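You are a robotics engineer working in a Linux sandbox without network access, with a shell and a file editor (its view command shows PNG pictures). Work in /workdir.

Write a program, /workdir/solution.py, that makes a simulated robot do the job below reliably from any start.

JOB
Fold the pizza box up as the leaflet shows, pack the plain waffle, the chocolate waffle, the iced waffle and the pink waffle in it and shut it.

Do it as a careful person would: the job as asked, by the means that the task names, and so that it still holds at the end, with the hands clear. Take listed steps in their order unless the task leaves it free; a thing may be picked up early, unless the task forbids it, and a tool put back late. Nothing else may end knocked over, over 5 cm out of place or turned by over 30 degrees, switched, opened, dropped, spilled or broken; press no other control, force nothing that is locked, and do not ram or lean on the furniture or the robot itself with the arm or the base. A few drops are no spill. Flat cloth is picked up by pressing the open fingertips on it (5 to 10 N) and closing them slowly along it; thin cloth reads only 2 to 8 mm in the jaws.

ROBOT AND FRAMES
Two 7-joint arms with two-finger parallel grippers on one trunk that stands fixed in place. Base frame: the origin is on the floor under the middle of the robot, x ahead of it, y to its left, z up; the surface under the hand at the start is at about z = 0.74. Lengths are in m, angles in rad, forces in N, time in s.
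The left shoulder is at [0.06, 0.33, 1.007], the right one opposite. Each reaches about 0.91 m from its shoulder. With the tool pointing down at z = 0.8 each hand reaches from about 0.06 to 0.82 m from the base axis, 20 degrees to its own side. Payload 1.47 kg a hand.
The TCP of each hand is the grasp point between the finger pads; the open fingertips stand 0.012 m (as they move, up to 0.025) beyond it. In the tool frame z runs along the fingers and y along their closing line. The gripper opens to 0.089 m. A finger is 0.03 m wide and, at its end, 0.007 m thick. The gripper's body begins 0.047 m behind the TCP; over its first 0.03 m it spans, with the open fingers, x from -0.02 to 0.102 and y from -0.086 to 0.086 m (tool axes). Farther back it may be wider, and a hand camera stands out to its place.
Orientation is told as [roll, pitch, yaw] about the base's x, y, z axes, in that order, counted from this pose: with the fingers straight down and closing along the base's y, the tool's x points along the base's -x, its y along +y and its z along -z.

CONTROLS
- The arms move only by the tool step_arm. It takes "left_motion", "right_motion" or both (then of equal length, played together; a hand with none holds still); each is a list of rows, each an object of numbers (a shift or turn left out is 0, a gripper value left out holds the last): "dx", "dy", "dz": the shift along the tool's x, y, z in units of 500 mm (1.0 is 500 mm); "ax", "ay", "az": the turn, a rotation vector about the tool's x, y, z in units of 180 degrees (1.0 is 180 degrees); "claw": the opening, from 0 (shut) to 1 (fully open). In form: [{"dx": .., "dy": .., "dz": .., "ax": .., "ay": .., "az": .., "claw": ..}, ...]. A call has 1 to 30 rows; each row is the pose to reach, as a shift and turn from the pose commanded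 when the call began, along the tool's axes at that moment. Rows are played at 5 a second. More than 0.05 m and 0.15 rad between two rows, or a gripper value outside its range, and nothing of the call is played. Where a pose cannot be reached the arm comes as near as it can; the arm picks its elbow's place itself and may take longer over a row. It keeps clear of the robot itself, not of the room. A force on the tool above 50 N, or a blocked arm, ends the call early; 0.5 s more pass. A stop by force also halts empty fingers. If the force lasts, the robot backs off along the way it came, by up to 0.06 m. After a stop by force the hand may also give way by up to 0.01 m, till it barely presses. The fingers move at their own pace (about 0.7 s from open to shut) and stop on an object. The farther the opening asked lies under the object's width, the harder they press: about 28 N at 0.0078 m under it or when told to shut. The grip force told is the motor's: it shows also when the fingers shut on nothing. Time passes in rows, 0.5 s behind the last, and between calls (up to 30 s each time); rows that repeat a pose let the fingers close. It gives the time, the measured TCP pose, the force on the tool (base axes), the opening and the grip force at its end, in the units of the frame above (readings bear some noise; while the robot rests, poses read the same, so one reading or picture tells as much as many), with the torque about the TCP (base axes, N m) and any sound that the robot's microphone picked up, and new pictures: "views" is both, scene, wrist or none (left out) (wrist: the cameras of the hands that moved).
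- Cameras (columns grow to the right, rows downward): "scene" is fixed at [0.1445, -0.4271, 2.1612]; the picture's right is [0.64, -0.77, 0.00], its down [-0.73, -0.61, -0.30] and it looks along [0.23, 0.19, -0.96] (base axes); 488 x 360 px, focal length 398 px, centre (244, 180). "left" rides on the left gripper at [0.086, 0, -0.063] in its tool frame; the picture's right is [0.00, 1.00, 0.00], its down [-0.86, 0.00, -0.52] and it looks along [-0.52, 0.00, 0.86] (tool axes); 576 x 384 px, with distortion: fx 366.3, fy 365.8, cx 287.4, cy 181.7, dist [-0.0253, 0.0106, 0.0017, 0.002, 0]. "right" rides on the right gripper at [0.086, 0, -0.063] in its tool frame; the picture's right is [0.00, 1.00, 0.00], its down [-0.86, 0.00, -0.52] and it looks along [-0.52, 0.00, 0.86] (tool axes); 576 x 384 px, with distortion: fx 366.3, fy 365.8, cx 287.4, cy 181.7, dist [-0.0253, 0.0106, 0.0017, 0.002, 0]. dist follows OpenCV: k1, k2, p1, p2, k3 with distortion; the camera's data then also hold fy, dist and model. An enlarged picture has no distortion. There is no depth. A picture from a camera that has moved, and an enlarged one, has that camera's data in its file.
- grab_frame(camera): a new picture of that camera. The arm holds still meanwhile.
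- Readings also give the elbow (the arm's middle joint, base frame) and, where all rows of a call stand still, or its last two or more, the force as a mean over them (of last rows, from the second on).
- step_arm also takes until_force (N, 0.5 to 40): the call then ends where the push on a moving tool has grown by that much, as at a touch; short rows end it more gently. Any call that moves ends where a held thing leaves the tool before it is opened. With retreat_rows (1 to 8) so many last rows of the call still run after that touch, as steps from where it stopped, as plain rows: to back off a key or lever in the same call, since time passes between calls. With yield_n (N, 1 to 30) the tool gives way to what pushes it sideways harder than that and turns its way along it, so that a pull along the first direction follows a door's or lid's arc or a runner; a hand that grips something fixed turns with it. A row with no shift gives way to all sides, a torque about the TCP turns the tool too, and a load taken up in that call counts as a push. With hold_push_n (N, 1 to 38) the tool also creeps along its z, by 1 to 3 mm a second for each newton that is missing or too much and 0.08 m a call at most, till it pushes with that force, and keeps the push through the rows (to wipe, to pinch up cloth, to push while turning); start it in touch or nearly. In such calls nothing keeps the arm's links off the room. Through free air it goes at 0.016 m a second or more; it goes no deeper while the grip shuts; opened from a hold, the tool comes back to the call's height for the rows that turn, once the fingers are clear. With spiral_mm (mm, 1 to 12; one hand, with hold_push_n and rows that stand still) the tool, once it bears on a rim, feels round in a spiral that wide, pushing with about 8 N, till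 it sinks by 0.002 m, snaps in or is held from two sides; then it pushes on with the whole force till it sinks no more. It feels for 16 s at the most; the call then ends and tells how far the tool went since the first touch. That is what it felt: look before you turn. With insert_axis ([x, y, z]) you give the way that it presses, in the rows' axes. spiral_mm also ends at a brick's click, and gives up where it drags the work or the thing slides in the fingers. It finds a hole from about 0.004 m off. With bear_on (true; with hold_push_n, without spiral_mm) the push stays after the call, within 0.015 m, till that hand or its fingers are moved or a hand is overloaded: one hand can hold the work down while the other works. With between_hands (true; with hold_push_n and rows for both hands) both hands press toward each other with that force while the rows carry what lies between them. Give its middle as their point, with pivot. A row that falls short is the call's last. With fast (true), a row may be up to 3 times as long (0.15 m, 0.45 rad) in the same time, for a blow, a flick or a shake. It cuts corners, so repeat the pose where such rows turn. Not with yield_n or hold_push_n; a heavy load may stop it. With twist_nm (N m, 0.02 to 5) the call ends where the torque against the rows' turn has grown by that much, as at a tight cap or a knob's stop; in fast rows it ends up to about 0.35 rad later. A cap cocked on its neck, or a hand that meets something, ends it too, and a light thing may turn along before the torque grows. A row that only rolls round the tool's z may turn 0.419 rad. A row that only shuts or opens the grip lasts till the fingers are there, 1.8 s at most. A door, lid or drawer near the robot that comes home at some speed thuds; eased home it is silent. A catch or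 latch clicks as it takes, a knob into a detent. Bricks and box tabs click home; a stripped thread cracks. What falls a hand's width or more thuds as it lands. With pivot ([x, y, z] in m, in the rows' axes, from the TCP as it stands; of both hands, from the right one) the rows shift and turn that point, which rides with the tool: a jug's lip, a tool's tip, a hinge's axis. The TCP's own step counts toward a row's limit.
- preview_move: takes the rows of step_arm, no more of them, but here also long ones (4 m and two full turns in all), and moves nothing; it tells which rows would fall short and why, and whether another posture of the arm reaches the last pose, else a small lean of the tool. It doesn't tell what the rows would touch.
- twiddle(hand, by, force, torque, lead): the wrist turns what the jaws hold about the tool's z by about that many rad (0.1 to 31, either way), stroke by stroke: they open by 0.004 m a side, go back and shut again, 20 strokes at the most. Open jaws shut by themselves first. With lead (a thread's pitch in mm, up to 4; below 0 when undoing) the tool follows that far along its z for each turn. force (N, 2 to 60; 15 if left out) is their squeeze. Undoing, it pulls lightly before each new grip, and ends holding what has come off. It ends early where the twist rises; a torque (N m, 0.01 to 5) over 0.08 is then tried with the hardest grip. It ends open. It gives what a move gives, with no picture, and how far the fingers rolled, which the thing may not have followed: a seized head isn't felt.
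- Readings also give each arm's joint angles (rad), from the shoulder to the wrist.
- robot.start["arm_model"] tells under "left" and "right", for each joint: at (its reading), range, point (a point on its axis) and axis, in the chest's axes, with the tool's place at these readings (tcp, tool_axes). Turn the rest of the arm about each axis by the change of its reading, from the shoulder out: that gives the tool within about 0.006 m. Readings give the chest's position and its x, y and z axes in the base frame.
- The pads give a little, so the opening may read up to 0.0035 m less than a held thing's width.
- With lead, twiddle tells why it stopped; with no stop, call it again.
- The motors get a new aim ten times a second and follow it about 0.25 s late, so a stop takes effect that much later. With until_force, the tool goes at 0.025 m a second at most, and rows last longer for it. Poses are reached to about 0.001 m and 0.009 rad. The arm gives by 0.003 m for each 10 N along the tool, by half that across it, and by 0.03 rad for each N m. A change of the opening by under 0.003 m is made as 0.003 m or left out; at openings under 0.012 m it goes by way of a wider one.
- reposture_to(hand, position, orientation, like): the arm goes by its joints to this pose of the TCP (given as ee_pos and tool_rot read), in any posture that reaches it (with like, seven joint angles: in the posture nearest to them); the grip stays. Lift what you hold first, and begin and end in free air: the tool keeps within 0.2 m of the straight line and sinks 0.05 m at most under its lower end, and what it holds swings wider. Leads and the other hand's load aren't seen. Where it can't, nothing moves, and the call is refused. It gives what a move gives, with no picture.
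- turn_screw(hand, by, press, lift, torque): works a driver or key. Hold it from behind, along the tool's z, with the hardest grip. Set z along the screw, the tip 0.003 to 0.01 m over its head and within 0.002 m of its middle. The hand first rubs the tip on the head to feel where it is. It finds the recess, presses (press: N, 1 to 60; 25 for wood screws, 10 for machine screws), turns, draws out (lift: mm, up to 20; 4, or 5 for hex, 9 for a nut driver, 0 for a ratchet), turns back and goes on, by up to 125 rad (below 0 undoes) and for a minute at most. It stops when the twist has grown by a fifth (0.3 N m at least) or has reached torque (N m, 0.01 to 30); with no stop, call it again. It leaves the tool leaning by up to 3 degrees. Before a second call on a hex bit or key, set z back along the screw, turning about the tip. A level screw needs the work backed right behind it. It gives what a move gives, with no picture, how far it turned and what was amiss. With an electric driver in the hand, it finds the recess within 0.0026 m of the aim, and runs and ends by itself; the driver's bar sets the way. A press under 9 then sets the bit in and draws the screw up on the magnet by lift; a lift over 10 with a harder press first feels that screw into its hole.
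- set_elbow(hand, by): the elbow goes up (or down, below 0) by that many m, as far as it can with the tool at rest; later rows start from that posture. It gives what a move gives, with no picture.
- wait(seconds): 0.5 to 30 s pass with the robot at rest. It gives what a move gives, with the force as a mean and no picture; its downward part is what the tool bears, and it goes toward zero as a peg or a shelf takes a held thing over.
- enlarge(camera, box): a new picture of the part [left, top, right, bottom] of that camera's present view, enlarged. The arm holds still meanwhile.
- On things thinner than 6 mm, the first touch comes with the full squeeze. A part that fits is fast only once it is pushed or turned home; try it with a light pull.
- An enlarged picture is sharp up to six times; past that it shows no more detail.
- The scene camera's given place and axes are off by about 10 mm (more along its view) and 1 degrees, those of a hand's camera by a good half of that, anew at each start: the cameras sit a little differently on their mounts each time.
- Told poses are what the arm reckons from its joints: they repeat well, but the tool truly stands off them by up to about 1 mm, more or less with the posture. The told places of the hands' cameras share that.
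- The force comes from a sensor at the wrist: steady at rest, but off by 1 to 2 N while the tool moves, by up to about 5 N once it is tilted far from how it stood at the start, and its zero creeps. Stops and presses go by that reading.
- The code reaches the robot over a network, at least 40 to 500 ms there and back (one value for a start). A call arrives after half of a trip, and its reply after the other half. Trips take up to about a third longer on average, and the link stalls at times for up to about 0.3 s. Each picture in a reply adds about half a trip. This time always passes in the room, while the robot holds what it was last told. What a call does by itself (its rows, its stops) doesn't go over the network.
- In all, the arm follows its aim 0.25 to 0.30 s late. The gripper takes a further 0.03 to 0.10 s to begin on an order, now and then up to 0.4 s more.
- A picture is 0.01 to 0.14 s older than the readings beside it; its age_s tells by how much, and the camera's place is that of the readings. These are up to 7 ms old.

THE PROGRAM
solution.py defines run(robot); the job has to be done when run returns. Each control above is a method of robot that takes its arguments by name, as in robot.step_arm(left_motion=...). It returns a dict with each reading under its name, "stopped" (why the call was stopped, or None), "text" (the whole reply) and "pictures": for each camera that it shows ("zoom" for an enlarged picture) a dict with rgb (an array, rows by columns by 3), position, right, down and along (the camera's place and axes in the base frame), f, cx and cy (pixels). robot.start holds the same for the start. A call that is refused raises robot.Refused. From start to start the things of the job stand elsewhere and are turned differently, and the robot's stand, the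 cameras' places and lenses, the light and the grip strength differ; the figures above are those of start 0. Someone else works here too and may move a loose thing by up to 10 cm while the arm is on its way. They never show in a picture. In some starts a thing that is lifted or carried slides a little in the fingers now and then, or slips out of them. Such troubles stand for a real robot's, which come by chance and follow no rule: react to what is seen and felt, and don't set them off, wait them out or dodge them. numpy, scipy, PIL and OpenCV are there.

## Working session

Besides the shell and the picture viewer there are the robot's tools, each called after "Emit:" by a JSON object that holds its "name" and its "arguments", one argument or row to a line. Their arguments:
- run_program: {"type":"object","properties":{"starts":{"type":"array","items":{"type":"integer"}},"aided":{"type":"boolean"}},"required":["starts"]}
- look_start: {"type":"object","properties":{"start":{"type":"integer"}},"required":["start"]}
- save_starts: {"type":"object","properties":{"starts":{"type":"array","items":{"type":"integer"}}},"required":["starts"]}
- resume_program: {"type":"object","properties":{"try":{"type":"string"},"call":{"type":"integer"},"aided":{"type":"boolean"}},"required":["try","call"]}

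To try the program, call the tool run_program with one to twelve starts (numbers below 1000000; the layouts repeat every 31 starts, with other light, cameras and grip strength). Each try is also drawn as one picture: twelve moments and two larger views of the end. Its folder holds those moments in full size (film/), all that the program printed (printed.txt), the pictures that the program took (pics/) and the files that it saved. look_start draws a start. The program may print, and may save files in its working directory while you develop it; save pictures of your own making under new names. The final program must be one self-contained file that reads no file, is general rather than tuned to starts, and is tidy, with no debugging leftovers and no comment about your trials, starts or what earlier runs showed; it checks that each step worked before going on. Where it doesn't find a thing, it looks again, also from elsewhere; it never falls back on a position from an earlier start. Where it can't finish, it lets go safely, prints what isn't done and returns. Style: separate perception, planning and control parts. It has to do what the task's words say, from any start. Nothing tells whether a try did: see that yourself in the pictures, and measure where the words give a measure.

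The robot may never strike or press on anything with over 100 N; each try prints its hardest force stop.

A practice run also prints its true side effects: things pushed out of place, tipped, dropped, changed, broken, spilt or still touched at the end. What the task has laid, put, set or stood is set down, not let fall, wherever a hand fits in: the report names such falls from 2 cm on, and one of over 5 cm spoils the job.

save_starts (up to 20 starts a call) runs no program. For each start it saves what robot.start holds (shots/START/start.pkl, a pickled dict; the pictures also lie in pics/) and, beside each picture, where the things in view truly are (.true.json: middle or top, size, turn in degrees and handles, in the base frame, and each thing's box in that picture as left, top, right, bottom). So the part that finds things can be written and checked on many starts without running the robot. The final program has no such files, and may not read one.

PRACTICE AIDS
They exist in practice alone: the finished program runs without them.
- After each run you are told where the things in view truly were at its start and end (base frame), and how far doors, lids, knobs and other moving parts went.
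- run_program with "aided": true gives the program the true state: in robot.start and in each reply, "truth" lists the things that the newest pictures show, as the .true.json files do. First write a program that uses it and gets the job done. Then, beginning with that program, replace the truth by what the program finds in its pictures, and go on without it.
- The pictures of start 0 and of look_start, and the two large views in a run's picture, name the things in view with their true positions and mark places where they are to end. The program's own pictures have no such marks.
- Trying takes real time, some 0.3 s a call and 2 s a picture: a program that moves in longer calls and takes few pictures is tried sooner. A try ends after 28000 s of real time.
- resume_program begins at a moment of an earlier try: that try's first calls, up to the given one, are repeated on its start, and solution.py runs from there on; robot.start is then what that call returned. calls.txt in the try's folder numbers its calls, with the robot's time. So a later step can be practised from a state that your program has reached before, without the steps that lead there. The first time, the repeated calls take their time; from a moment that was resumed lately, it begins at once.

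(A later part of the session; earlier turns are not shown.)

```bash
cd /workdir; sed -n 1,290p src/d_planning.py
```

```text
# ======================================================================== planning

SHOULDER = {"left": vec(60, 330, 1007), "right": vec(60, -330, 1007)}
EASY_SPAN = {"left": 470, "right": 300}
TIP, TIP_HALF_WIDTH, TIP_HALF_THICKNESS = 25.3, 15.5, 6.3
TIP_MIDDLE = vec(0, 0, TIP)
EYE = vec(86, 0, -63)
EYE_AXES = np.column_stack([V, unit([-0.856, 0, -0.517]), unit([-0.517, 0, 0.856])])


def hand_parts(gap):
    """The hand as boxes in tool axes: (lowest corner, highest corner)."""
    half, tip = gap / 2, fingertip(gap)
    parts = [((-14, -52 - 0.39 * gap, -70), (14, 52 + 0.39 * gap, tip - 60)),
             ((-38, -52, -160), (38, 52, -47)), ((-57, -16, -120), (-33, 16, -80)),
             ((76, -18, -97), (111, 18, -64)), ((38, -10, -125), (90, 10, -90)), ((-48, -48, -300), (48, 48, -160))]
    for thickness, start, end in ((6.3, 8, 0), (13, 46, 8), (36, 60, 46)):
        parts += [((-15.5, half, tip - start), (15.5, half + thickness, tip - end)),
                  ((-15.5, -half - thickness, tip - start), (15.5, -half, tip - end))]
    return np.array(parts, float)


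def hand_points(way, spacing):
    """Points all over the hand."""
    clouds = [np.stack(np.meshgrid(*[np.linspace(a, b, int(np.ceil((b - a) / spacing)) + 1) for a, b in zip(low, high)]), -1).reshape(-1, 3)
              for low, high in hand_parts(way.gap)]
    return np.concatenate(clouds) @ way.axes.T + way.tcp


def wrist_span(hand, tcp, along):
    """How far the wrist is from the shoulder."""
    flange = tcp - 247 * along - SHOULDER[hand]
    axial = (flange * along).sum(axis=-1)
    radial = np.sqrt(np.maximum((flange ** 2).sum(axis=-1) - axial ** 2, 0))
    return np.hypot(axial, radial - 76)


def spare_reach(hand, tcp, along):
    """By how much the wrist stays within the span that the arm can give it."""
    span = wrist_span(hand, tcp, along)
    return np.minimum(640 - span, span - 180)


def viewing(eye, target, top, gap=0.0):
    """The way that has the hand's camera at `eye`, looking at `target` with `top` upward in the picture."""
    along = unit(target - eye)
    down = unit(along * (top @ along) - top)
    return Way(eye, np.column_stack([np.cross(down, along), down, along]) @ EYE_AXES.T, EYE, gap)


def watching(hand, target, top, height=380.0, aside=ZERO, gap=0.0):
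    """The hand's camera above `target`, or as nearly above it as the arm is at ease."""
    outward = unit((target - SHOULDER[hand]) * (1, 1, 0))
    ways = [viewing(target + aside + UP * height + outward * shift, target, top, gap) for shift in sorted(range(-480, 240, 30), key=abs)]
    spans = np.array([wrist_span(hand, way.tcp, way.axes[:, 2]) for way in ways])
    return ways[int(np.argmin(np.abs(spans - np.clip(spans, EASY_SPAN[hand], 615))))]


def resting(hand):
    return watching(hand, vec(500, SIDE[hand] * 440, TABLE_Z), U, 450)


def lean_and_roll(hand, way):
    """The tool's lean as a rotation vector in the upright tool's axes, and how far its camera is turned from pointing away from the shoulder."""
    across = np.cross(-UP, way.axes[:, 2])
    sine = np.linalg.norm(across)
    lean = across / max(sine, 1e-9) * np.degrees(np.arctan2(sine, -way.axes[2, 2]))
    upright = turn_by(-lean) @ way.axes
    return lean @ upright, wrap(angle_of(upright[:, 0]) - angle_of(way.tcp - SHOULDER[hand]))


def route(hand, here, goal, height):
    """Up to `height` over the table, across and down, with the wrist rolling the way that its stops allow."""
    start, end = (way.about(ZERO).lifted(max(0.0, TABLE_Z + height - way.tcp[2])) for way in (here, goal))
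    (first_lean, first_roll), (last_lean, last_roll) = lean_and_roll(hand, start), lean_and_roll(hand, end)
    count = int(max(abs(last_roll - first_roll) / 40, np.linalg.norm(end.point - start.point) / 220)) + 1
    ways = [start]
    for share in np.arange(1, count + 1) / count:
        way = start.toward(end, share)
        camera_side = vec(*heading(angle_of(way.point - SHOULDER[hand]) + first_roll + (last_roll - first_roll) * share), 0)
        ways.append(way.but(axes=tool_axes(-UP, camera_side) @ turn_by(first_lean + (last_lean - first_lean) * share)))
    return ways + [goal]


@dataclass(frozen=True)
class Stroke:
    """Ways for one or both hands, played in rows of `step` mm; at its end the worker may have to feel the card."""
    ways: dict
    step: float
    feels_push: bool = False
    feels_card: bool = False


@dataclass(frozen=True)
class Step:
    """One fold: `worker` plays the strokes while the other hand pins the box down with `grip`."""
    name: str
    worker: str
    grip: Way
    strokes: list
    result: dict


def pin(hand, u, v, press, lean):
    """The fingertip pressed on the card, with the hand leaning to its own side and so out of the way."""
    toward = V * SIDE[hand]
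    if lean > 36:
        return Way(vec(u, v, CARD), leaning(lean, toward, -toward), vec(-TIP_HALF_WIDTH, 0, TIP), force=UP * press)
    return Way(vec(u, v, CARD), leaning(lean, toward, U), vec(0, -SIDE[hand] * TIP_HALF_THICKNESS, TIP), force=UP * press)


class Hinged:
    """Ways for the narrow side of the right hand's shut fingers at a panel that is hinged on the table."""
    YIELD_MOMENT = 330.0

    def __init__(self, crease, outward, width, camera_side, dodge=0):
        self.crease, self.outward, self.width = vec(*crease, 0), outward, width
        self.axes = turn_by(U * dodge) @ leaning(1, outward, camera_side)
        self.tip = vec(-(outward @ camera_side) * TIP_HALF_WIDTH, TIP_HALF_THICKNESS * (dodge > 0), TIP)

    def way(self, out, height, outward_force=0.0, upward_force=0.0):
        return Way(self.crease + self.outward * out + UP * height, self.axes, self.tip,
                   force=self.outward * outward_force + UP * upward_force)

    def arc(self, angle, radius, aside, edgewise=0.0, bending=0.0):
        along, across = heading(angle), heading(angle - 90)
        return self.way(*(radius * along + aside * across + (0, CARD / 2)), *(edgewise * along + bending * across))

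    def meet(self, press):
        """Down to the table beside the cut edge, and hard against that edge."""
        edge = self.width
        return [self.way(edge + 6, 0), self.way(edge + 6, 0, 0, 3), self.way(edge, 0, 2, 3),
                self.way(edge, 0, press / 2, 3), self.way(edge, 0.3, press, 2)]

    def lift(self, press):
        """Takes the edge up by friction, far enough for the finger to get under it afterwards."""
        bending = self.YIELD_MOMENT / self.width
        return [self.arc(angle, self.width, 1.2, press, bending * min(angle / 18, 1)) for angle in (4, 10, 18, 27, 36, 45)]

    def leave(self):
        return self.way(self.width + 6, self.width * 0.71)

    def on_face(self, angle, load):
        radius = self.width * np.interp(angle, (90, 120), (0.68, 0.88))
        return self.arc(angle, radius, CARD / 2, 0, load * np.interp(angle, (135, 140, 146, 155), (200, 400, 800, 1100)) / radius)

    def sweep(self, top):
        """From under the edge over to `top`, well past where the crease is to come to rest."""
        ways = [self.way(self.width - 2, 3)]
        for angle in (30, 45, 60, 75):
            cos, sin = heading(angle)
            ways.append(self.way(self.width * cos + 1.5 * sin, self.width * (sin - 0.3), 0.8 * self.YIELD_MOMENT / self.width))
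        return ways + [self.on_face(angle, 1) for angle in (90, 105, 120, 135, 140, 146, 155, top) if 90 <= angle <= top]

    def retreat(self, top):
        return [self.on_face(angle, 0) for angle in (140, 120, 105, 90) if angle < top] + [self.way(self.width + 6, 30)]


def raise_panel(name, grip, lifted, swept, press, top, rest):
    def stroke(ways, step, **checks):
        return Stroke({"right": ways}, step, **checks)

    return Step(name, "right", grip, [
        stroke([lifted.way(lifted.width + 6, 70), lifted.way(lifted.width + 6, 5)], 30), stroke(lifted.meet(press), 4),
        stroke(lifted.lift(press), 3, feels_push=True), stroke([lifted.leave()], 5), stroke([swept.way(swept.width + 6, 3)], 30),
        stroke(swept.sweep(top), 6), stroke(swept.retreat(top) + [swept.way(swept.width + 6, 70)], 14)], {name: rest})


SIGN = {"near": -1, "far": 1}


def side_step(which, lean):
    s = SIGN[which]
    step = raise_panel(which + " side", pin("left", 0, 50, 30, lean), Hinged((s * HALF_WIDTH, 24), s * U, WALL, U),
                       Hinged((s * HALF_WIDTH, -40), s * U, WALL, U, 8), 20, 166, 90)
    return replace(step, result={**step.result, which + " front ear": -41, which + " back ear": -41})


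def wing_step(which, lean):
    s = SIGN[which]
    return raise_panel(which + " wing", pin("left", 0, -220, 28, lean), Hinged((s * LID_HALF_WIDTH, -250), s * U, WING, U),
                       Hinged((s * LID_HALF_WIDTH, -300), s * U, WING, U, 8), 21, 172, 98)


def flap_step(lean):
    flap = Hinged((0, FLAP_CREASE), -V, 39, -V)
    return raise_panel("flap", pin("left", 0, -220, 27, lean), flap, flap, 20, 76, 38)


def ear_step(which, end, lean):
    """Swings an ear in round its upright crease, and then sets the side that it hangs on upright again."""
    s, t = SIGN[which], 1 if end == "front" else -1
    worker = "left" if t > 0 else "right"
    grip = pin("right", 0, -70, 25, 28) if t > 0 else pin("left", 0, 15, 25, 26)
    axes = leaning(lean, unit([-1, t, 0]), U)
    finger = np.array([(x, y, z) for x in (-15.5, 15.5) for y, z in ((-8, 0), (8, 0), (-8, -30), (8, -30))]) @ axes.T

    def pushing(angle, clear=0):
        cos, sin = heading(angle)
        along, normal = vec(-s * sin, t * cos, 0), vec(s * cos, t * sin, 0)
        weights = np.exp(-(finger @ normal) / 4)
        contact = vec(s * 103, t * EAR_CREASE, 22) + 38 * along + (CARD / 2 + clear) * normal
        return Way(contact - weights @ finger / weights.sum() * (1, 1, 0), axes, TIP_MIDDLE)

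    def stroke(ways, step):
        return Stroke({worker: ways}, step)

    start = pushing(-45, 14)
    back = [pushing(angle) for angle in (141, 114, 87, 60)]
    strokes = [stroke([start.lifted(50), start], 30), stroke([pushing(angle) for angle in (*range(-45, 91, 15), 105, 126, 147, 168, 168)], 8),
               stroke(back + [back[-1].lifted(50)], 15)]
    if t > 0:
        nudge = Way(vec(s * (HALF_WIDTH - 3 + TIP_HALF_WIDTH), 70, 31), axes, TIP_MIDDLE)
        beside = nudge.shifted(s * U * 28)
        strokes += [stroke([beside.lifted(40), beside], 30), stroke([nudge, nudge], 6), stroke([beside, beside.lifted(40)], 30)]
    return Step(f"{which} {end} ear", worker, grip, strokes, {f"{which} {end} ear": 90})


def front_point(wall, top, inner, radius, aside):
    """(v, z) of a point on the inner wall, `radius` from its crease, for those three crease angles."""
    angle = wall + top + inner
    return vec(HALF_LENGTH, CARD / 2) + WALL * heading(wall) + WALL_TOP * heading(wall + top) + radius * heading(angle) + aside * heading(angle - 90)


def front_step(sideways=0):
    """Stands the front wall up, rolls its inner wall over the ears and presses the tabs into their slots."""
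    grip = pin("right", 0, -75, 36, 32)

    def finger(place, edge, force=(0, 0), lean=1):
        axes = turn_by(-V * sideways) @ leaning(lean, V, -V)
        return Way(vec(0, *place), axes, vec(edge * TIP_HALF_WIDTH, 0, TIP), force=vec(0, *force))

    def stroke(ways, step, **checks):
        return Stroke({"left": ways}, step, **checks)

    def lifting(angle):
        top = min(angle / 2, 14 - max(angle - 28, 0) * 0.15)
        return finger(front_point(0, top, angle - top, INNER_WALL, 1.2), 1, 18 * heading(angle) + 6.6 * min(angle / 30, 1) * heading(angle - 90))

    def under(wall, top, inner):
        place = front_point(wall, top, inner, 45, 1.5) - 10 * heading(max(wall + top + inner, 72))
        return finger((place[0], max(place[1], 14)), 1, vec(2.5, -1.5) * (wall > 0), 20)

    def on(wall, top, inner, radius, press, lean, edge, direction):
        return finger(front_point(wall, top, inner, radius, 1.5), edge, press * heading(direction), lean)

    def on_top(height, press=0):
        return finger((101, height), 0, (0, press), 0)

    edge = INNER_CREASE + INNER_WALL
    return Step("front wall", "left", grip, [
        stroke([finger((edge + 6, 70), 1), finger((edge + 6, 5), 1)], 30),
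        stroke([finger((edge + 6, 0), 1), finger((edge + 6, 0), 1, (0, 3)), finger((edge, 0), 1, (2, 3)),
                finger((edge, 0), 1, (9, 3)), finger((edge, 0.3), 1, (18, 2))], 4),
        stroke([lifting(angle) for angle in (4, 10, 18, 28, 38, 48, 58)], 3, feels_push=True),
        stroke([finger((edge + 2, 34), 1), finger((edge + 6, 20), 1, lean=20), finger((edge + 6, 14), 1, lean=20)], 8),
        stroke([under(0, 0, 22), under(8, 5, 31), under(18, 7, 36), under(30, 7, 38)], 5),
        stroke([on(48, 8, 38, 36, 2.5, 25, 1, 10), on(70, 8, 38, 36, 2.5, 25, 1, 20), on(91, 9, 38, 36, 3.5, 25, 1, 30)], 7),
        stroke([on(91, 14, 49, 5.5, 14, 25, -1, 64), on(91, 20, 44, 5.5, 22, 25, -1, 65)], 3),
        stroke([on(91, 35, 36, 5.5, 20, 25, -1, 72), on(91, 50, 34, 5.5, 16, 22, -1, 85),
                on(91, 70, 33, 6, 14, 18, -1, 90), on(91, 88, 33, 7, 13, 14, -1, 90)], 2),
        stroke([on(91, 95, 40, 13, 11, 8, -1, 100), on(91, 98, 50, 22, 9, 2, -1, 118), on(91, 98, 58, 32, 6, -3, -1, 135),
                finger((80, 5), -1, (-6, 1), -5)], 3),
        stroke([finger((v, 5.5), -1, (-press, -0.25 * press), -5) for v, press in ((82, 12), (84, 17), (88, 21), (93, 23), (97, 23))], 2),
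        stroke([finger((95, 5.5), -1, lean=-5), finger((90, 15), -1, lean=0), finger((90, 60), -1, lean=0), on_top(60)], 10),
        stroke([on_top(51.5), on_top(51.5, 20)], 3),
        stroke([on_top(52), on_top(75)], 10)], {"front wall": 90, "wall top": 90, "inner wall": 90})


def lid_point(wall, lid, radius, aside):
    """A point on the lid's middle line, `radius` from its crease, for those two crease angles."""
    place = vec(-HALF_LENGTH, CARD / 2) + WALL * heading(180 - wall) + radius * heading(180 - wall - lid) + aside * heading(270 - wall - lid)
    return vec(0, *place)


def on_flap(wall, lid, gap=0.0, back=0.0, pull=0.0, lean=None):
    """The jaws round the flap, which serves as the lid's handle."""
    axes = leaning(-20 + 0.68 * (wall + lid) if lean is None else lean, V, U)
    return Way(lid_point(wall, lid, LID_LENGTH, 0), axes, vec(0, 0, 34 + back), gap, vec(0, *(-pull * heading(180 - wall - lid))))


def lid_step(lay_flat):
    """Creases the back wall by standing the lid up; then lays it flat for the wings, or leaves it leaning back."""
    grip = pin("left", 0, 15, 20, 26)

    def stroke(ways, step=15, **checks):
        return Stroke({"right": ways}, step, **checks)

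    strokes = [stroke([on_flap(0, 0, 49, 80), on_flap(0, 0, 49, 40)], 30), stroke([on_flap(0, 0, 49), on_flap(0, 0), on_flap(0, 0), on_flap(0, 0)]),
               stroke([on_flap(wall, lid, pull=2) for wall, lid in ((4, 3), (10, 7), (20, 8), (30, 7))]
```

```bash
cd /workdir; sed -n 291,560p src/d_planning.py
```

```text
                      + [on_flap(wall, 5, pull=1) for wall in (45, 60, 75, 92, 92)], feels_card=True)]
    if lay_flat:
        strokes.append(stroke([on_flap(wall, 0) for wall in (75, 60, 45, 30, 15)] + [on_flap(0, 0, lean=-5), on_flap(0, 0, lean=8)], 25))
        strokes.append(stroke([on_flap(0, 0, 44, lean=0), on_flap(0, 0, 49, lean=0), on_flap(0, 0, 49, 70, lean=0)]))
        return Step("back wall", "right", grip, strokes, {"flap": 47, "back wall": 4})
    strokes += [stroke([on_flap(wall, 0) for wall in (75, 60, 45, 35)], 25), stroke([on_flap(35, 0, 44), on_flap(35, 0, 49), on_flap(35, 0, 49, 60)])]
    return Step("lid", "right", grip, strokes, {"back wall": 28})


def shut_step(lid_rest, sideways):
    """The right hand pushes the lid over, against the left as a stop; the left then tucks the flap in."""
    def tilted(lean, camera_side):
        return turn_by(-V * sideways) @ leaning(lean, V, camera_side)

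    def pusher(point, lean, force=ZERO):
        return Way(point, leaning(lean, V, U), vec(0, -TIP_HALF_THICKNESS, TIP), force=force)

    def over(lid, radius):
        return pusher(lid_point(91, lid, radius, 1.5), -45, vec(0, *(1.5 * heading(180 - lid))))

    def stop(v, height=42):
        return Way(vec(0, v, height), leaning(42, V, U), vec(0, TIP_HALF_THICKNESS, TIP))

    def tucking(ajar, radius, press=0):
        return Way(lid_point(90, 90 - ajar, radius, -20), tilted(21 - ajar, U), vec(0, -30, fingertip(60)), 60, vec(0, *(press * heading(ajar))))

    def pressing(ajar, press=0):
        return Way(lid_point(90, 90 - ajar, 160, 1.5), tilted(-8 - ajar, U), vec(0, 34, fingertip(60)), 60, UP * press)

    def backed(ways, step):
        return Stroke({"left": ways, "right": [behind.but(force=-0.8 * way.force * (1, 1, 0)) for way in ways]}, step)

    outside = lid_point(lid_rest, 0, LID_LENGTH, 0) - 30 * V
    behind = pusher(vec(0, -HALF_LENGTH - CARD / 2, 35), -50)
    return Step("shut", "right", None, [
        Stroke({"left": [stop(115, 110), stop(115), stop(109)]}, 20),
        Stroke({"right": [pusher(outside + UP * 70, -20), pusher(outside, -30), pusher(outside - UP * 35, -45)]}, 30),
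        Stroke({"right": [pusher(lid_point(lid_rest - 6, 0, 182, 1.5), -45)] + [pusher(lid_point(wall, lid, 180, 1.5), -45) for wall, lid in (
            (lid_rest + 5, 3), (50, 4), (65, 6), (80, 8)) if wall > lid_rest]}, 12),
        Stroke({"right": [over(12, 170), over(25, 140), over(35, 110), over(45, 90), over(52, 75), over(58, 70)]}, 10),
        Stroke({"left": [stop(140), stop(150, 200)]}, 40),
        Stroke({"left": [tucking(45, 235).lifted(30), tucking(45, 235)]}, 40),
        Stroke({"left": [tucking(35, 232), tucking(25, 232)]}, 12),
        Stroke({"right": [pusher(vec(0, v, z), -50) for v, z in ((-100, 100), (-135, 60), (-125, 35))] + [behind]}, 15),
        backed([tucking(15, 232)], 12),
        backed([tucking(14, 215, 1), tucking(14, 206, 4), tucking(14, 200, 6), tucking(11, 200, 6), tucking(8, 200, 5), tucking(8, 212)], 3),
        backed([pressing(8), pressing(4, 1), pressing(0, 2)], 5),
        backed([pressing(0).lifted(60)], 12),
        Stroke({"right": [behind.shifted(-30 * V), behind.shifted(vec(0, -70, 110))]}, 30)],
        {"lid": 92, "back wall": 89, "flap": 88})


def grasp(floor, lean, flip, endwise=False):
    """The jaws round a waffle, in its own frame; the hand leans away from its camera."""
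    camera_side, width = (flip * U, WAFFLE_LENGTH) if endwise else (flip * V, WAFFLE_WIDTH)
    slant = np.sin(np.radians(lean))
    return Way(camera_side * 18 * slant + UP * (floor + 3 + TIP_HALF_WIDTH * slant), leaning(lean, -camera_side, camera_side),
               vec(0, 0, fingertip(width - 4)), width)


def slots(turn):
    """Four places for waffles in the box; the two that are far from the left shoulder come first."""
    return [Frame(0, -2, turn).place(Frame(u, v, 0)) for v in (-44, 44) for u in (36.5, -36.5)]


def packing_step(turn, lean):
    ways = [slot.carry(grasp(CARD, min(lean, 10) if i > 1 else lean, -1)).shifted(-UP * TABLE_Z) for i, slot in enumerate(slots(turn))]
    return Step("packing", "left", None, [Stroke({"left": ways}, 30)], {})


# Each stage lists the forms in which it can be done, the best first.
FOLDING = [*([side_step(which, lean) for lean in (36, 30)] for which in SIGN),
           *([ear_step(which, "front", lean) for lean in (0, 12)] for which in SIGN),
           [front_step()],
           *([ear_step(which, "back", 0)] for which in SIGN),
           [flap_step(lean) for lean in (26, 35, 45, 52)],
           [lid_step(True)],
           *([wing_step(which, lean) for lean in (36, 45, 52)] for which in SIGN),
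           [lid_step(False)]]
PACKING = [packing_step(turn, lean) for lean in (0, 10, 20) for turn in (0, 90)]
SHUTTING = [shut_step(28, sideways) for sideways in (0, 10)]


# The right hand's holds for sliding the box: its fingertips pressed on the flat blank, or its jaws on the near side wall.
PRESSED_HOLDS = [Way(vec(0, -10, CARD), leaning(lean, -U, U), vec(-np.sign(lean) * TIP_HALF_WIDTH, 0, fingertip(FULL_GAP)), FULL_GAP, UP * 20)
                 for lean in (0, 18, -18)]
PINCHED_HOLDS = [Way(vec(-HALF_WIDTH - 1, -25, 28), leaning(lean, -V, side * V), TIP_MIDDLE) for lean in (0, 20) for side in (1, -1)]


class Stands:
    """Many frames at once, in which the box could stand."""

    def __init__(self, frames):
        self.frames = frames
        self.origins = np.array([frame.origin for frame in frames])[:, None]
        self.axes = np.array([frame.axes.T for frame in frames])

    def outer(self, points):
        return np.asarray(points) @ self.axes + self.origins

    def spare_reach(self, hand, ways):
        return spare_reach(hand, self.outer([way.tcp for way in ways]), np.array([way.axes[:, 2] for way in ways]) @ self.axes).min(axis=1)


def rim_points(folds):
    return np.concatenate([np.linspace(start, end, 8) for polygon in faces(folds)[::2] for start, end in zip(polygon, np.roll(polygon, 1, axis=0))])


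def lowest_points(points):
    """The lowest point in each small column, leaving out those over the middle of the box."""
    points = points[(np.abs(points[:, 0]) > 90) | (points[:, 1] > 95) | (points[:, 1] < -340)]
    points = points[np.argsort(points[:, 2])]
    return points[np.unique(np.round(points[:, :2] / 15), axis=0, return_index=True)[1]]


class Arranger:
    """Chooses the form of each step and where the box should stand for it, with as few drags as will do."""
    DRAG_COST = 2.0

    def __init__(self, room, stages):
        self.room, self.stages = room, stages
        self.folds = list(itertools.accumulate((forms[0].result for forms in stages), lambda a, b: {**a, **b}, initial={}))
        near = TABLE_GRID.points()[room.within_table > 0][:, 0].min()
        self.stands = Stands([Frame(*values) for values in itertools.product(
            np.arange(near + 85, near + 330, 16), np.arange(-420, 180, 20), np.arange(-35, 36, 7))])
        self.prospects = self._prospects(self.stands, 0)

    def margins(self, step, folds, stands):
        """By how much the step keeps within reach, clear of the room and on the table, at each stand."""
        ways = {hand: [way for stroke in step.strokes for way in stroke.ways.get(hand, ())] for hand in HANDS}
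        ways[OTHER[step.worker]] += [step.grip] if step.grip else []
        every = ways["left"] + ways["right"]
        swept = lowest_points(np.concatenate([rim_points(folds)] + [hand_points(way, 200) for way in every]))
        borne = [ZERO, -95 * V, step.grip.point if step.grip else ZERO]
        edges = [ZERO] + [way.point for way in every if way.point[2] < 1 and way.force[:2].any()]
        return np.min([stands.spare_reach(hand, ways[hand]) - 10 for hand in HANDS if ways[hand]] + [
            self.room.clearance(stands.outer(swept)).min(axis=1),
            (TABLE_GRID.lookup(self.room.within_table, stands.outer(borne)) - (75, 35, 25)).min(axis=1),
            np.abs(TABLE_GRID.lookup(self.room.within_table, stands.outer(edges)) - 6).min(axis=1) * 4 - 42], axis=0)

    def _costs(self, stage, stands):
        margins = np.array([self.margins(step, self.folds[stage], stands) for step in self.stages[stage]])
        return np.clip(15 - margins, 0, None) / 10 + 2 * np.clip(2 - margins, 0, None) + 0.3 * np.arange(len(margins))[:, None]

    def _prospects(self, stands, first, known=None):
        """For each stage, the least cost of it and all later ones if the box stands so when it begins."""
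        prospects = {len(self.stages): np.zeros(len(stands.frames))}
        for stage in reversed(range(first, len(self.stages))):
            elsewhere = (known or prospects)[stage + 1].min() + self.DRAG_COST
            prospects[stage] = self._costs(stage, stands).min(axis=0) + np.minimum(prospects[stage + 1], elsewhere)
        return prospects

    def form(self, stage, frame):
        return self.stages[stage][int(np.argmin(self._costs(stage, Stands([frame]))))]

    def drag(self, stage, frame, folds, leave):
        """A hold and the frames through which to slide the box to a better stand, or None if it stands well enough.

        With `leave`, the box is to go some way off in any case. Pressed fingertips can't turn the flat blank, so that is only shifted.
        """
        staying = self._prospects(Stands([frame]), stage, self.prospects)[stage][0] + 12 * leave
        apart = np.array([frame.apart(goal) for goal in self.stands.frames])
        costs = self.prospects[stage] + apart @ (0.003, 0.01) + (self.DRAG_COST if folds else 3 * self.DRAG_COST + 1000 * (apart[:, 1] > 3.6))
        costs += 1000 * leave * (apart[:, 0] < 35)
        outline = lowest_points(rim_points(folds))
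        for i in np.argsort(costs)[:400]:
            if costs[i] >= staying:
                break
            goal = self.stands.frames[i] if folds else replace(self.stands.frames[i], turn=frame.turn)
            path = Stands([frame.toward(goal, share) for share in np.linspace(0, 1, 9)])
            clearances = self.room.clearance(path.outer(outline)).min(axis=1)
            holds = [hold for hold in (PINCHED_HOLDS if folds else PRESSED_HOLDS) if path.spare_reach("right", [hold]).min() > 12
                     and all(abs(lean_and_roll("right", stand.carry(hold))[1]) < 125 for stand in (frame, goal))]
            if holds and clearances.min() >= min(clearances[0], clearances[-1], 0) - 3:
                return holds[0], path.frames
        return None


@dataclass(frozen=True)
class Carry:
    """How to take a waffle (see grasp), and where to set it down."""
    lean: float
    flip: int
    endwise: bool
    goal: Waffle


class Packer:
    """Chooses how the left hand takes each waffle and where it puts it."""
    APPROACH, RELEASE = 14.0, 6.0

    def __init__(self, room, box, waffles):
        self.room, self.box, self.waffles = room, box, waffles

    def headroom(self, points, name):
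        """How far the points keep from the box's walls, its lid and the other waffles."""
        blocks = [(self.box.place(Frame(u, v, 0)), half) for u, v, half in (
            (101.5, 0, (2, 107, 50)), (-101.5, 0, (2, 107, 50)), (0, 103, (102, 5, 51)), (0, -104, (102, 2, 50)), (0, -250, (102, 110, 150)))]
        blocks += [(waffle.frame, (WAFFLE_WIDTH / 2, WAFFLE_LENGTH / 2, waffle.floor + WAFFLE_HEIGHT))
                   for other, waffle in self.waffles.items() if other != name]
        return min((np.abs(frame.inner(points)) - half).max(axis=1).min() for frame, half in blocks)

    def strain(self, name, waffle, lean, flip, endwise, spread):
        """The cost of that grasp at that place, with the jaws `spread` wider; infinite where it can't be done."""
        way = waffle.frame.carry(grasp(waffle.floor, lean, flip, endwise))
        reach = min(spare_reach("left", way.tcp + UP * height, way.axes[:, 2]) for height in (0, 80))
        roll = abs(lean_and_roll("left", way)[1])
        if reach < 4 or roll > 125:
            return np.inf
        points = hand_points(way.but(gap=min(way.gap + spread, FULL_GAP)), 13)
        points = points[points[:, 2] < TABLE_Z + 260]
        room = min(self.headroom(points, name), (TABLE_GRID.lookup(self.room.from_stand, points) + 0.45 * (points[:, 2] - TABLE_Z)).min() - 10)
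        return lean / 30 + max(0, roll - 90) / 30 + max(0, 15 - reach) / 10 + max(0, 2 - room) ** 2 if room > -2.5 else np.inf

    def takes(self, name, leans, endwise):
        """The ways in which that waffle can be taken: (cost, lean, flip)."""
        options = [(self.strain(name, self.waffles[name], lean, flip, endwise, self.APPROACH), lean, flip) for lean in leans for flip in (1, -1)]
        return sorted(option for option in options if option[0] < np.inf)

    def free_slots(self, names, turn):
        """As many slots as there are names, the farthest from all other waffles."""
        others = [waffle.frame for name, waffle in self.waffles.items() if name not in names]
        frames = [self.box.place(slot) for slot in slots(turn)]
        return sorted(frames, key=lambda frame: -min([frame.apart(other)[0] for other in others], default=0))[:len(names)]

    def plan(self, names, turn):
        """The cost of packing these waffles and the carry for the first, with the free slots shared out best among them."""
        goals, leans = [Waffle(frame, CARD) for frame in self.free_slots(names, turn)], (0, 10, 20, 30)
        puts = [{lean: self.strain(names[0], goal, lean, -1, False, self.RELEASE) for lean in leans} for goal in goals]
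        table = []
        for name in names:
            takes = self.takes(name, leans, False)
            table.append([min([(cost + put[lean], Carry(lean, flip, False, goal)) for cost, lean, flip in takes]
                              + [(min(20 + min(put.values()), 100), None)], key=lambda option: option[0]) for goal, put in zip(goals, puts)])
        order = min(itertools.permutations(range(len(goals))), key=lambda order: sum(row[i][0] for row, i in zip(table, order)))
        return min(sum(row[i][0] for row, i in zip(table, order)), 1000), table[0][order[0]][1]

    def relay(self, name):
        """A carry to a free spot on the table, from where the waffle can be taken in any way."""
        takes = sorted((cost + 2 * endwise, lean, flip, endwise) for endwise in (False, True)
                       for cost, lean, flip in self.takes(name, (0, 10, 20, 30, 38, 45), endwise))
        if not takes:
            raise Trouble(f"the hand can't get at the {name} waffle")
        _, lean, flip, endwise = takes[0]
        room, start = self.room, self.waffles[name].frame.origin
        spots = TABLE_GRID.points()[::6, ::6][np.minimum.reduce([room.within_table, room.from_board, room.from_stand])[::6, ::6] > 65]
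        for spot in sorted(spots, key=lambda spot: np.linalg.norm(spot - start)):
            outward = spot - SHOULDER["left"]
            if not 300 < np.linalg.norm(outward[:2]) < 660 or self.headroom(spot[None], name) < 90 or np.abs(self.box.inner(spot)).max() < 110:
                continue
            goal = Waffle(Frame(*spot[:2], angle_of(outward) + (180 if endwise else 90)), 0.0)
            if (self.strain(name, goal, lean, -1, endwise, self.APPROACH) < np.inf
                    and min(self.strain(name, goal, 0, flip, False, self.APPROACH) for flip in (1, -1)) < 1):
                return Carry(lean, flip, endwise, goal)
        raise Trouble(f"there is no free spot for the {name} waffle")
```

```bash
cd /workdir; cat src/f_job.py
```

```text
# ============================================================================= job

class Job:
    """Folds, packs and shuts the box, looking before and after every step."""
    ATTEMPTS = 5
    BRACE = 0.65
    HOVER = 70.0
    CARRY = 58.0

    def __init__(self, robot):
        self.arms = Arms(robot)
        self.mounts = {camera: np.zeros(6) for camera in (*HANDS, "scene")}
        self.start_views = [View(camera, picture, self.mounts) for camera, picture in robot.start["pictures"].items()]
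        self.folds, self.waffles = {}, {}
        self.box = self.room = self.arranger = None
        self.holding = False

    # ---- looking

    def view(self, camera):
        return View(camera, self.arms.picture(camera), self.mounts)

    def travel(self, **goals):
        self.arms.travel(goals, max(polygon[:, 2].max() for polygon in faces(self.folds)) + 60)

    def survey(self):
        """Finds the blank, calibrates the cameras on it and maps the table."""
        views = self.start_views
        for hand in ("right", "left"):
            self.arms.jump(hand, resting(hand))
        views.append(self.view("scene"))
        for left, right in (((420, 150), (420, -420)), ((720, 150), (720, -330)), ((600, 330), (560, -680))):
            self.travel(left=viewing(vec(480, 200, TABLE_Z + 520), vec(*left, TABLE_Z), U),
                        right=viewing(vec(480, -380, TABLE_Z + 520), vec(*right, TABLE_Z), U))
            views += [self.view(hand) for hand in HANDS]
        views.append(self.view("scene"))
        self.travel(**{hand: resting(hand) for hand in HANDS})
        middle = search_box(views[3:], {}, range(-48, 49, 4))[0].outer(vec(0, -30, 0))
        for hand in HANDS:
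            bearing = angle_of(middle - SHOULDER[hand])
            for roll, height in ((-70, 400), (0, 280), (70, 400)):
                with suppress(Trouble):
                    self.travel(**{hand: watching(hand, middle, vec(*heading(bearing + roll), 0), height)})
                views.append(self.view(hand))
            self.travel(**{hand: resting(hand)})
        views.append(self.view("scene"))
        sighting = fit_box(views, search_box(views[-7:], {}, range(-48, 49, 4))[0], {}, (), tuple(self.mounts), (16, 10, 5, 3, 2))
        if sighting.agreement < 0.4:
            raise Trouble("the blank wasn't found")
        self.box, self.room = sighting.frame, Room(views, sighting)
        self.arranger = Arranger(self.room, [*FOLDING, PACKING, SHUTTING])

    def locate(self, views):
        """Fits the box anew, and searches the table for it if it isn't where it was."""
        sighting = fit_box(views, self.box, self.folds, tuple(self.folds))
        if sighting.agreement < 0.35:
            found = search_box(views + [self.view("scene")], self.folds, self.box.turn + np.arange(-48, 49, 4))[0]
            sighting = max(sighting, fit_box(views, found, self.folds, tuple(self.folds)), key=lambda seen: seen.agreement)
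        if sighting.agreement < 0.2:
            raise Trouble("the box isn't to be seen")
        moved = self.box.apart(sighting.frame)[0]
        self.set_box(sighting.frame)
        return moved

    def set_box(self, frame):
        """Notes the box's new place; what lies in it has gone along."""
        self.waffles.update({name: Waffle(frame.place(waffle.frame.within(self.box)), CARD)
                             for name, waffle in self.waffles.items() if waffle.floor == CARD})
        self.box = frame

    def overlooking(self, hand, v):
        """The hand's camera over the box, on its own side of `v`."""
        return watching(hand, self.box.outer(vec(-10, v + SIDE[hand] * 60, 0)), self.box.axes @ U, aside=self.box.axes @ V * SIDE[hand] * 80)

    # ---- placing and folding the box

    def press(self, hand, grip):
        """Comes down from hovering, feeling for anything in the way, and presses."""
        if self.arms.move({hand: [grip.lifted(4)]}, 10, until_force=4):
            raise Trouble("something is in the way of the hand")
        self.arms.move({hand: [grip.lifted(0), grip]}, 4)

    def release(self, *hands):
        self.arms.move({hand: [self.arms.way[hand].lifted(0), self.arms.way[hand].lifted(5)] for hand in hands}, 5)
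        self.arms.move({hand: [self.arms.way[hand].lifted(self.HOVER)] for hand in hands}, 30)

    def slide(self, hold, frames):
        """Slides the box through the frames with the right hand."""
        ways, gap = [frame.carry(hold) for frame in frames], max(hold.gap, 36.0)
        friction = -0.3 * hold.force[2] * unit(ways[-1].point - ways[0].point + UP * 5) * (1, 1, 0)
        self.travel(left=resting("left"), right=ways[0].lifted(self.HOVER).but(gap=gap))
        self.press("right", ways[0].but(gap=gap))
        self.arms.move({"right": ways[:1]}, rest=2)
        self.arms.move({"right": [way.but(force=way.force + friction) for way in ways[1:]] + ways[-1:]}, 12)
        self.set_box(frames[-1])
        self.arms.move({"right": [ways[-1].but(gap=gap)]}, rest=1)
        self.release("right")
        self.travel(right=self.overlooking("right", 0))
        self.locate([self.view("right")])

    def arrange(self, stage, leave=False):
        """Brings the box to where the coming steps have room; with `leave`, to another such place."""
        for attempt in range(self.ATTEMPTS):
            drag = self.arranger.drag(stage, self.box, self.folds, leave and not attempt)
            if not drag:
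                return
            self.slide(*drag)

    def pin_down(self, step):
        """Brings the worker's camera over the box and has the other hand press the box on the table."""
        worker, holder = step.worker, OTHER[step.worker]
        self.travel(**{worker: self.overlooking(worker, step.grip.point[1]), holder: self.box.carry(step.grip).lifted(self.HOVER)})
        if self.locate([self.view(worker)]) > 12:
            raise Trouble("the box has been moved")
        grip = self.box.carry(step.grip)
        self.press(holder, grip)
        self.locate([self.view(worker)])
        return grip

    def play(self, step, grip=None):
        """Plays a step's strokes; a hand that holds the box braces against the other's push."""
        started = set()
        for stroke in step.strokes:
            ways = {hand: [self.box.carry(way) for way in own] for hand, own in stroke.ways.items()}
            for hand in set(ways) - started:
                self.travel(**{hand: ways[hand][0]})
                started.add(hand)
            pushes = [way.force * (1, 1, 0) for own in ways.values() for way in own]
            if grip:
                ways[OTHER[step.worker]] = [grip.but(force=grip.force - self.BRACE * push) for push in pushes]
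            self.arms.move(ways, stroke.step, push=3, rest=int(np.any(pushes)))
            if stroke.feels_push and self.arms.force(step.worker) @ unit(pushes[-1]) < 0.35 * np.linalg.norm(pushes[-1]):
                raise Trouble(f"the edge of the {step.name} slipped off the finger")

    def took(self, step, views):
        """Tells whether the creases now stand as the step should leave them."""
        name, wanted = next(iter(step.result.items()))
        done = {**self.folds, **step.result}
        self.folds, before = done, self.folds
        self.locate(views)
        guesses = [{**done, name: angle} for angle in sorted(range(-45, 136, 5), key=lambda angle: abs(angle - wanted))]
        angle = likeliest(views, self.box, guesses)[name]
        self.angle = angle
        if step.name == "front wall" and "click" not in self.arms.heard or abs(angle - wanted) > 30:
            self.folds = before
            return False
        return True

    def fold(self, stage):
        for attempt in range(self.ATTEMPTS):
            try:
                self.arrange(stage, leave=attempt == 2)
                step = self.arranger.form(stage, self.box)
                grip = self.pin_down(step)
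                self.arms.heard = ""
                self.play(step, grip)
                self.release(OTHER[step.worker])
                self.travel(**{step.worker: self.overlooking(step.worker, step.grip.point[1])})
                if self.took(step, [self.view(step.worker)]):
                    return
            except Trouble as trouble:
                self.recover(trouble)
        raise Trouble(f"the {FOLDING[stage][0].name} won't fold")

    def let_go(self):
        """Takes the load off both hands, sets down what they hold, opens them and lifts them clear."""
        with suppress(Trouble):
            if self.holding:
                way = self.arms.way["left"]
                self.arms.move({"left": [way.lifted(TABLE_Z + 3 - way.point[2])]}, 4, until_force=2.5)
        self.holding = False
        for hand in HANDS:
            way = self.arms.way[hand]
            opened = way.lifted(0 if way.gap else 12).but(gap=min(max(way.gap + 10, 30), FULL_GAP))
            with suppress(Trouble):
                if way.point[2] < TABLE_Z + 250:
                    self.arms.move({hand: [way.lifted(0), opened.but(gap=way.gap), opened, opened, opened, opened.lifted(self.HOVER)]}, 15)
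        for hand in HANDS:
            try:
                self.travel(**{hand: resting(hand)})
            except Trouble:
                with suppress(Trouble, self.arms.robot.Refused):
                    self.arms.jump(hand, resting(hand))

    def recover(self, trouble):
        print(f"trying again: {trouble}")
        self.let_go()
        self.travel(right=self.overlooking("right", -30))
        self.locate([self.view("right")])

    # ---- packing and shutting

    def spot(self, name, view, near, reach, floor=None):
        return find_waffle(view, name, near, reach, self.box, floor)

    def find(self, names):
        """Looks for the waffles where they were last seen, then over the board, the box and the table around."""
        board, box = self.room.board.origin, self.box.origin
        missing = list(names)
        last = [self.waffles[name].frame.origin for name in names[:1] if name in self.waffles]
        for point in last + [board, box, (board + box) / 2, board - U * 200, board + V * 150, board + U * 120, box + V * 200]:
            top = unit((point - SHOULDER["left"]) * (1, 1, 0))
            self.travel(left=watching("left", point - top * 30, top, 330, gap=FULL_GAP))
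            view = self.view("left")
            seen = {name: self.spot(name, view, point, 220) for name in missing}
            self.waffles.update({name: waffle for name, waffle in seen.items() if waffle})
            missing = [name for name in missing if not seen[name]]
            if not missing:
                return
        raise Trouble(f"the {missing[0]} waffle isn't to be seen")

    def take(self, name, carry):
        """Grips the waffle softly and lifts it; gives the way in which it was gripped."""
        waffle = self.waffles[name]
        grip = grasp(waffle.floor, carry.lean, carry.flip, carry.endwise)
        opened = grip.but(gap=min(grip.gap + Packer.APPROACH, FULL_GAP))
        self.travel(left=waffle.frame.carry(opened).lifted(self.HOVER).but(gap=FULL_GAP))
        seen = self.spot(name, self.view("left"), waffle.frame.origin, 30, waffle.floor)
        if not seen or seen.frame.apart(waffle.frame)[0] > 12 or abs(wrap(seen.frame.turn - waffle.frame.turn, 180)) > 12:
            raise Trouble(f"the {name} waffle has been moved")
        frame = replace(seen.frame, turn=waffle.frame.turn + wrap(seen.frame.turn - waffle.frame.turn, 180))
        self.arms.move({"left": [frame.carry(opened).lifted(28)]}, 20)
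        if self.arms.move({"left": [frame.carry(opened)]}, 4, until_force=3):
            raise Trouble(f"a finger met something beside the {name} waffle")
        for squeeze in (5, 8.2):
            held = frame.carry(grip).but(gap=grip.gap - squeeze)
            self.arms.move({"left": [held]}, rest=2)
            if self.arms.squeeze("left") > 1.5:
                break
        self.holding = True
        self.arms.move({"left": [held.lifted(10), held.lifted(self.CARRY - waffle.floor)]}, 12)
        self.check_held(name)
        return held

    def check_held(self, name):
        if self.arms.squeeze("left") < 0.5:
            self.holding = False
            raise Trouble(f"the {name} waffle isn't in the fingers")

    def bring(self, name, carry, gap):
        """Carries the waffle over its goal; gives the way that sets it down there, however it sits in the fingers."""
        goal = carry.goal
        for _ in range(self.ATTEMPTS):
            way = goal.frame.carry(grasp(goal.floor, carry.lean, -1, carry.endwise)).but(gap=gap)
            self.arms.travel({"left": way.lifted(self.CARRY - goal.floor)}, 0)
            self.check_held(name)
            slot = goal.frame.within(self.box)
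            if self.locate([self.view("right")]) < 6 or goal.floor != CARD:
                break
            goal = Waffle(self.box.place(slot), CARD)
        held = self.spot(name, self.view("left"), goal.frame.origin, 30, self.CARRY)
        along = unit(way.axes[:, 0] * (1, 1, 0))
        return way.shifted(along * (along @ (goal.frame.origin - held.frame.origin))) if held else way

    def set_down(self, name, way, width):
        """Lowers the waffle till it is borne, and lets it go."""
        touched = self.arms.move({"left": [way.lifted(-1)]}, 4, until_force=2.5)
        self.check_held(name)
        if touched and self.arms.way["left"].about(way.tip).point[2] > way.point[2] + 14:
            self.arms.move({"left": [way.lifted(self.CARRY)]}, 10)
            return False
        opened = self.arms.way["left"].but(gap=min(width + Packer.RELEASE, FULL_GAP))
        self.arms.move({"left": [opened]}, rest=2)
        self.holding = False
        self.arms.move({"left": [opened.lifted(25), opened.lifted(self.HOVER)]}, 10)
        return True

    def carry_over(self, name, carry):
        """Takes the waffle to the carry's goal, or back to where it was if something is in the way there."""
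        width = WAFFLE_LENGTH if carry.endwise else WAFFLE_WIDTH
        held = self.take(name, carry)
        if not self.set_down(name, self.bring(name, carry, held.gap), width):
            self.arms.travel({"left": held.lifted(self.CARRY)}, 0)
            self.set_down(name, held, width)
            raise Trouble(f"the {name} waffle met something on its way down")
        self.waffles[name] = carry.goal

    def is_packed(self, name):
        corners = self.waffles[name].frame.outer(rectangle(WAFFLE_WIDTH, WAFFLE_LENGTH))
        return np.abs(self.box.inner(corners) - (0, -2, 0)).max() < 90

    def pack_next(self, waiting, turn):
        """Packs the first of the waiting waffles, or brings it to where it can be taken better."""
        self.arrange(len(FOLDING))
        self.travel(right=self.overlooking("right", -110))
        packer = Packer(self.room, self.box, self.waffles)
        self.carry_over(waiting[0], packer.plan(waiting, turn)[1] or packer.relay(waiting[0]))

    def pack(self):
        self.arrange(len(FOLDING))
        self.travel(right=self.overlooking("right", -110))
        self.locate([self.view("right")])
        self.find(WAFFLES)
        turn = min((0, 90), key=lambda turn: Packer(self.room, self.box, self.waffles).plan(WAFFLES, turn)[0])
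        for _ in range(self.ATTEMPTS * len(WAFFLES)):
            waiting = [name for name in WAFFLES if not self.is_packed(name)]
            if not waiting:
                return
            try:
                self.pack_next(waiting, turn)
                self.find(waiting[:1] + [name for name in WAFFLES if name not in waiting])
            except Trouble as trouble:
                self.recover(trouble)
                self.find(WAFFLES)
        raise Trouble("not all the waffles are packed")

    def shut(self):
        stage = len(FOLDING) + 1
        self.arrange(stage)
        self.travel(left=self.overlooking("left", 0), right=self.overlooking("right", -110))
        self.locate([self.view(hand) for hand in HANDS])
        step = self.arranger.form(stage, self.box)
        self.play(step)
        self.travel(left=self.overlooking("left", 0), right=self.overlooking("right", 0))
        self.took(step, [self.view(hand) for hand in HANDS])


def run(robot):
    job = Job(robot)
    try:
        job.survey()
        for stage in range(len(FOLDING)):
            job.fold(stage)
        job.pack()
        job.shut()
    except Trouble as trouble:
        print(f"not done: {trouble}")
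    job.let_go()
```

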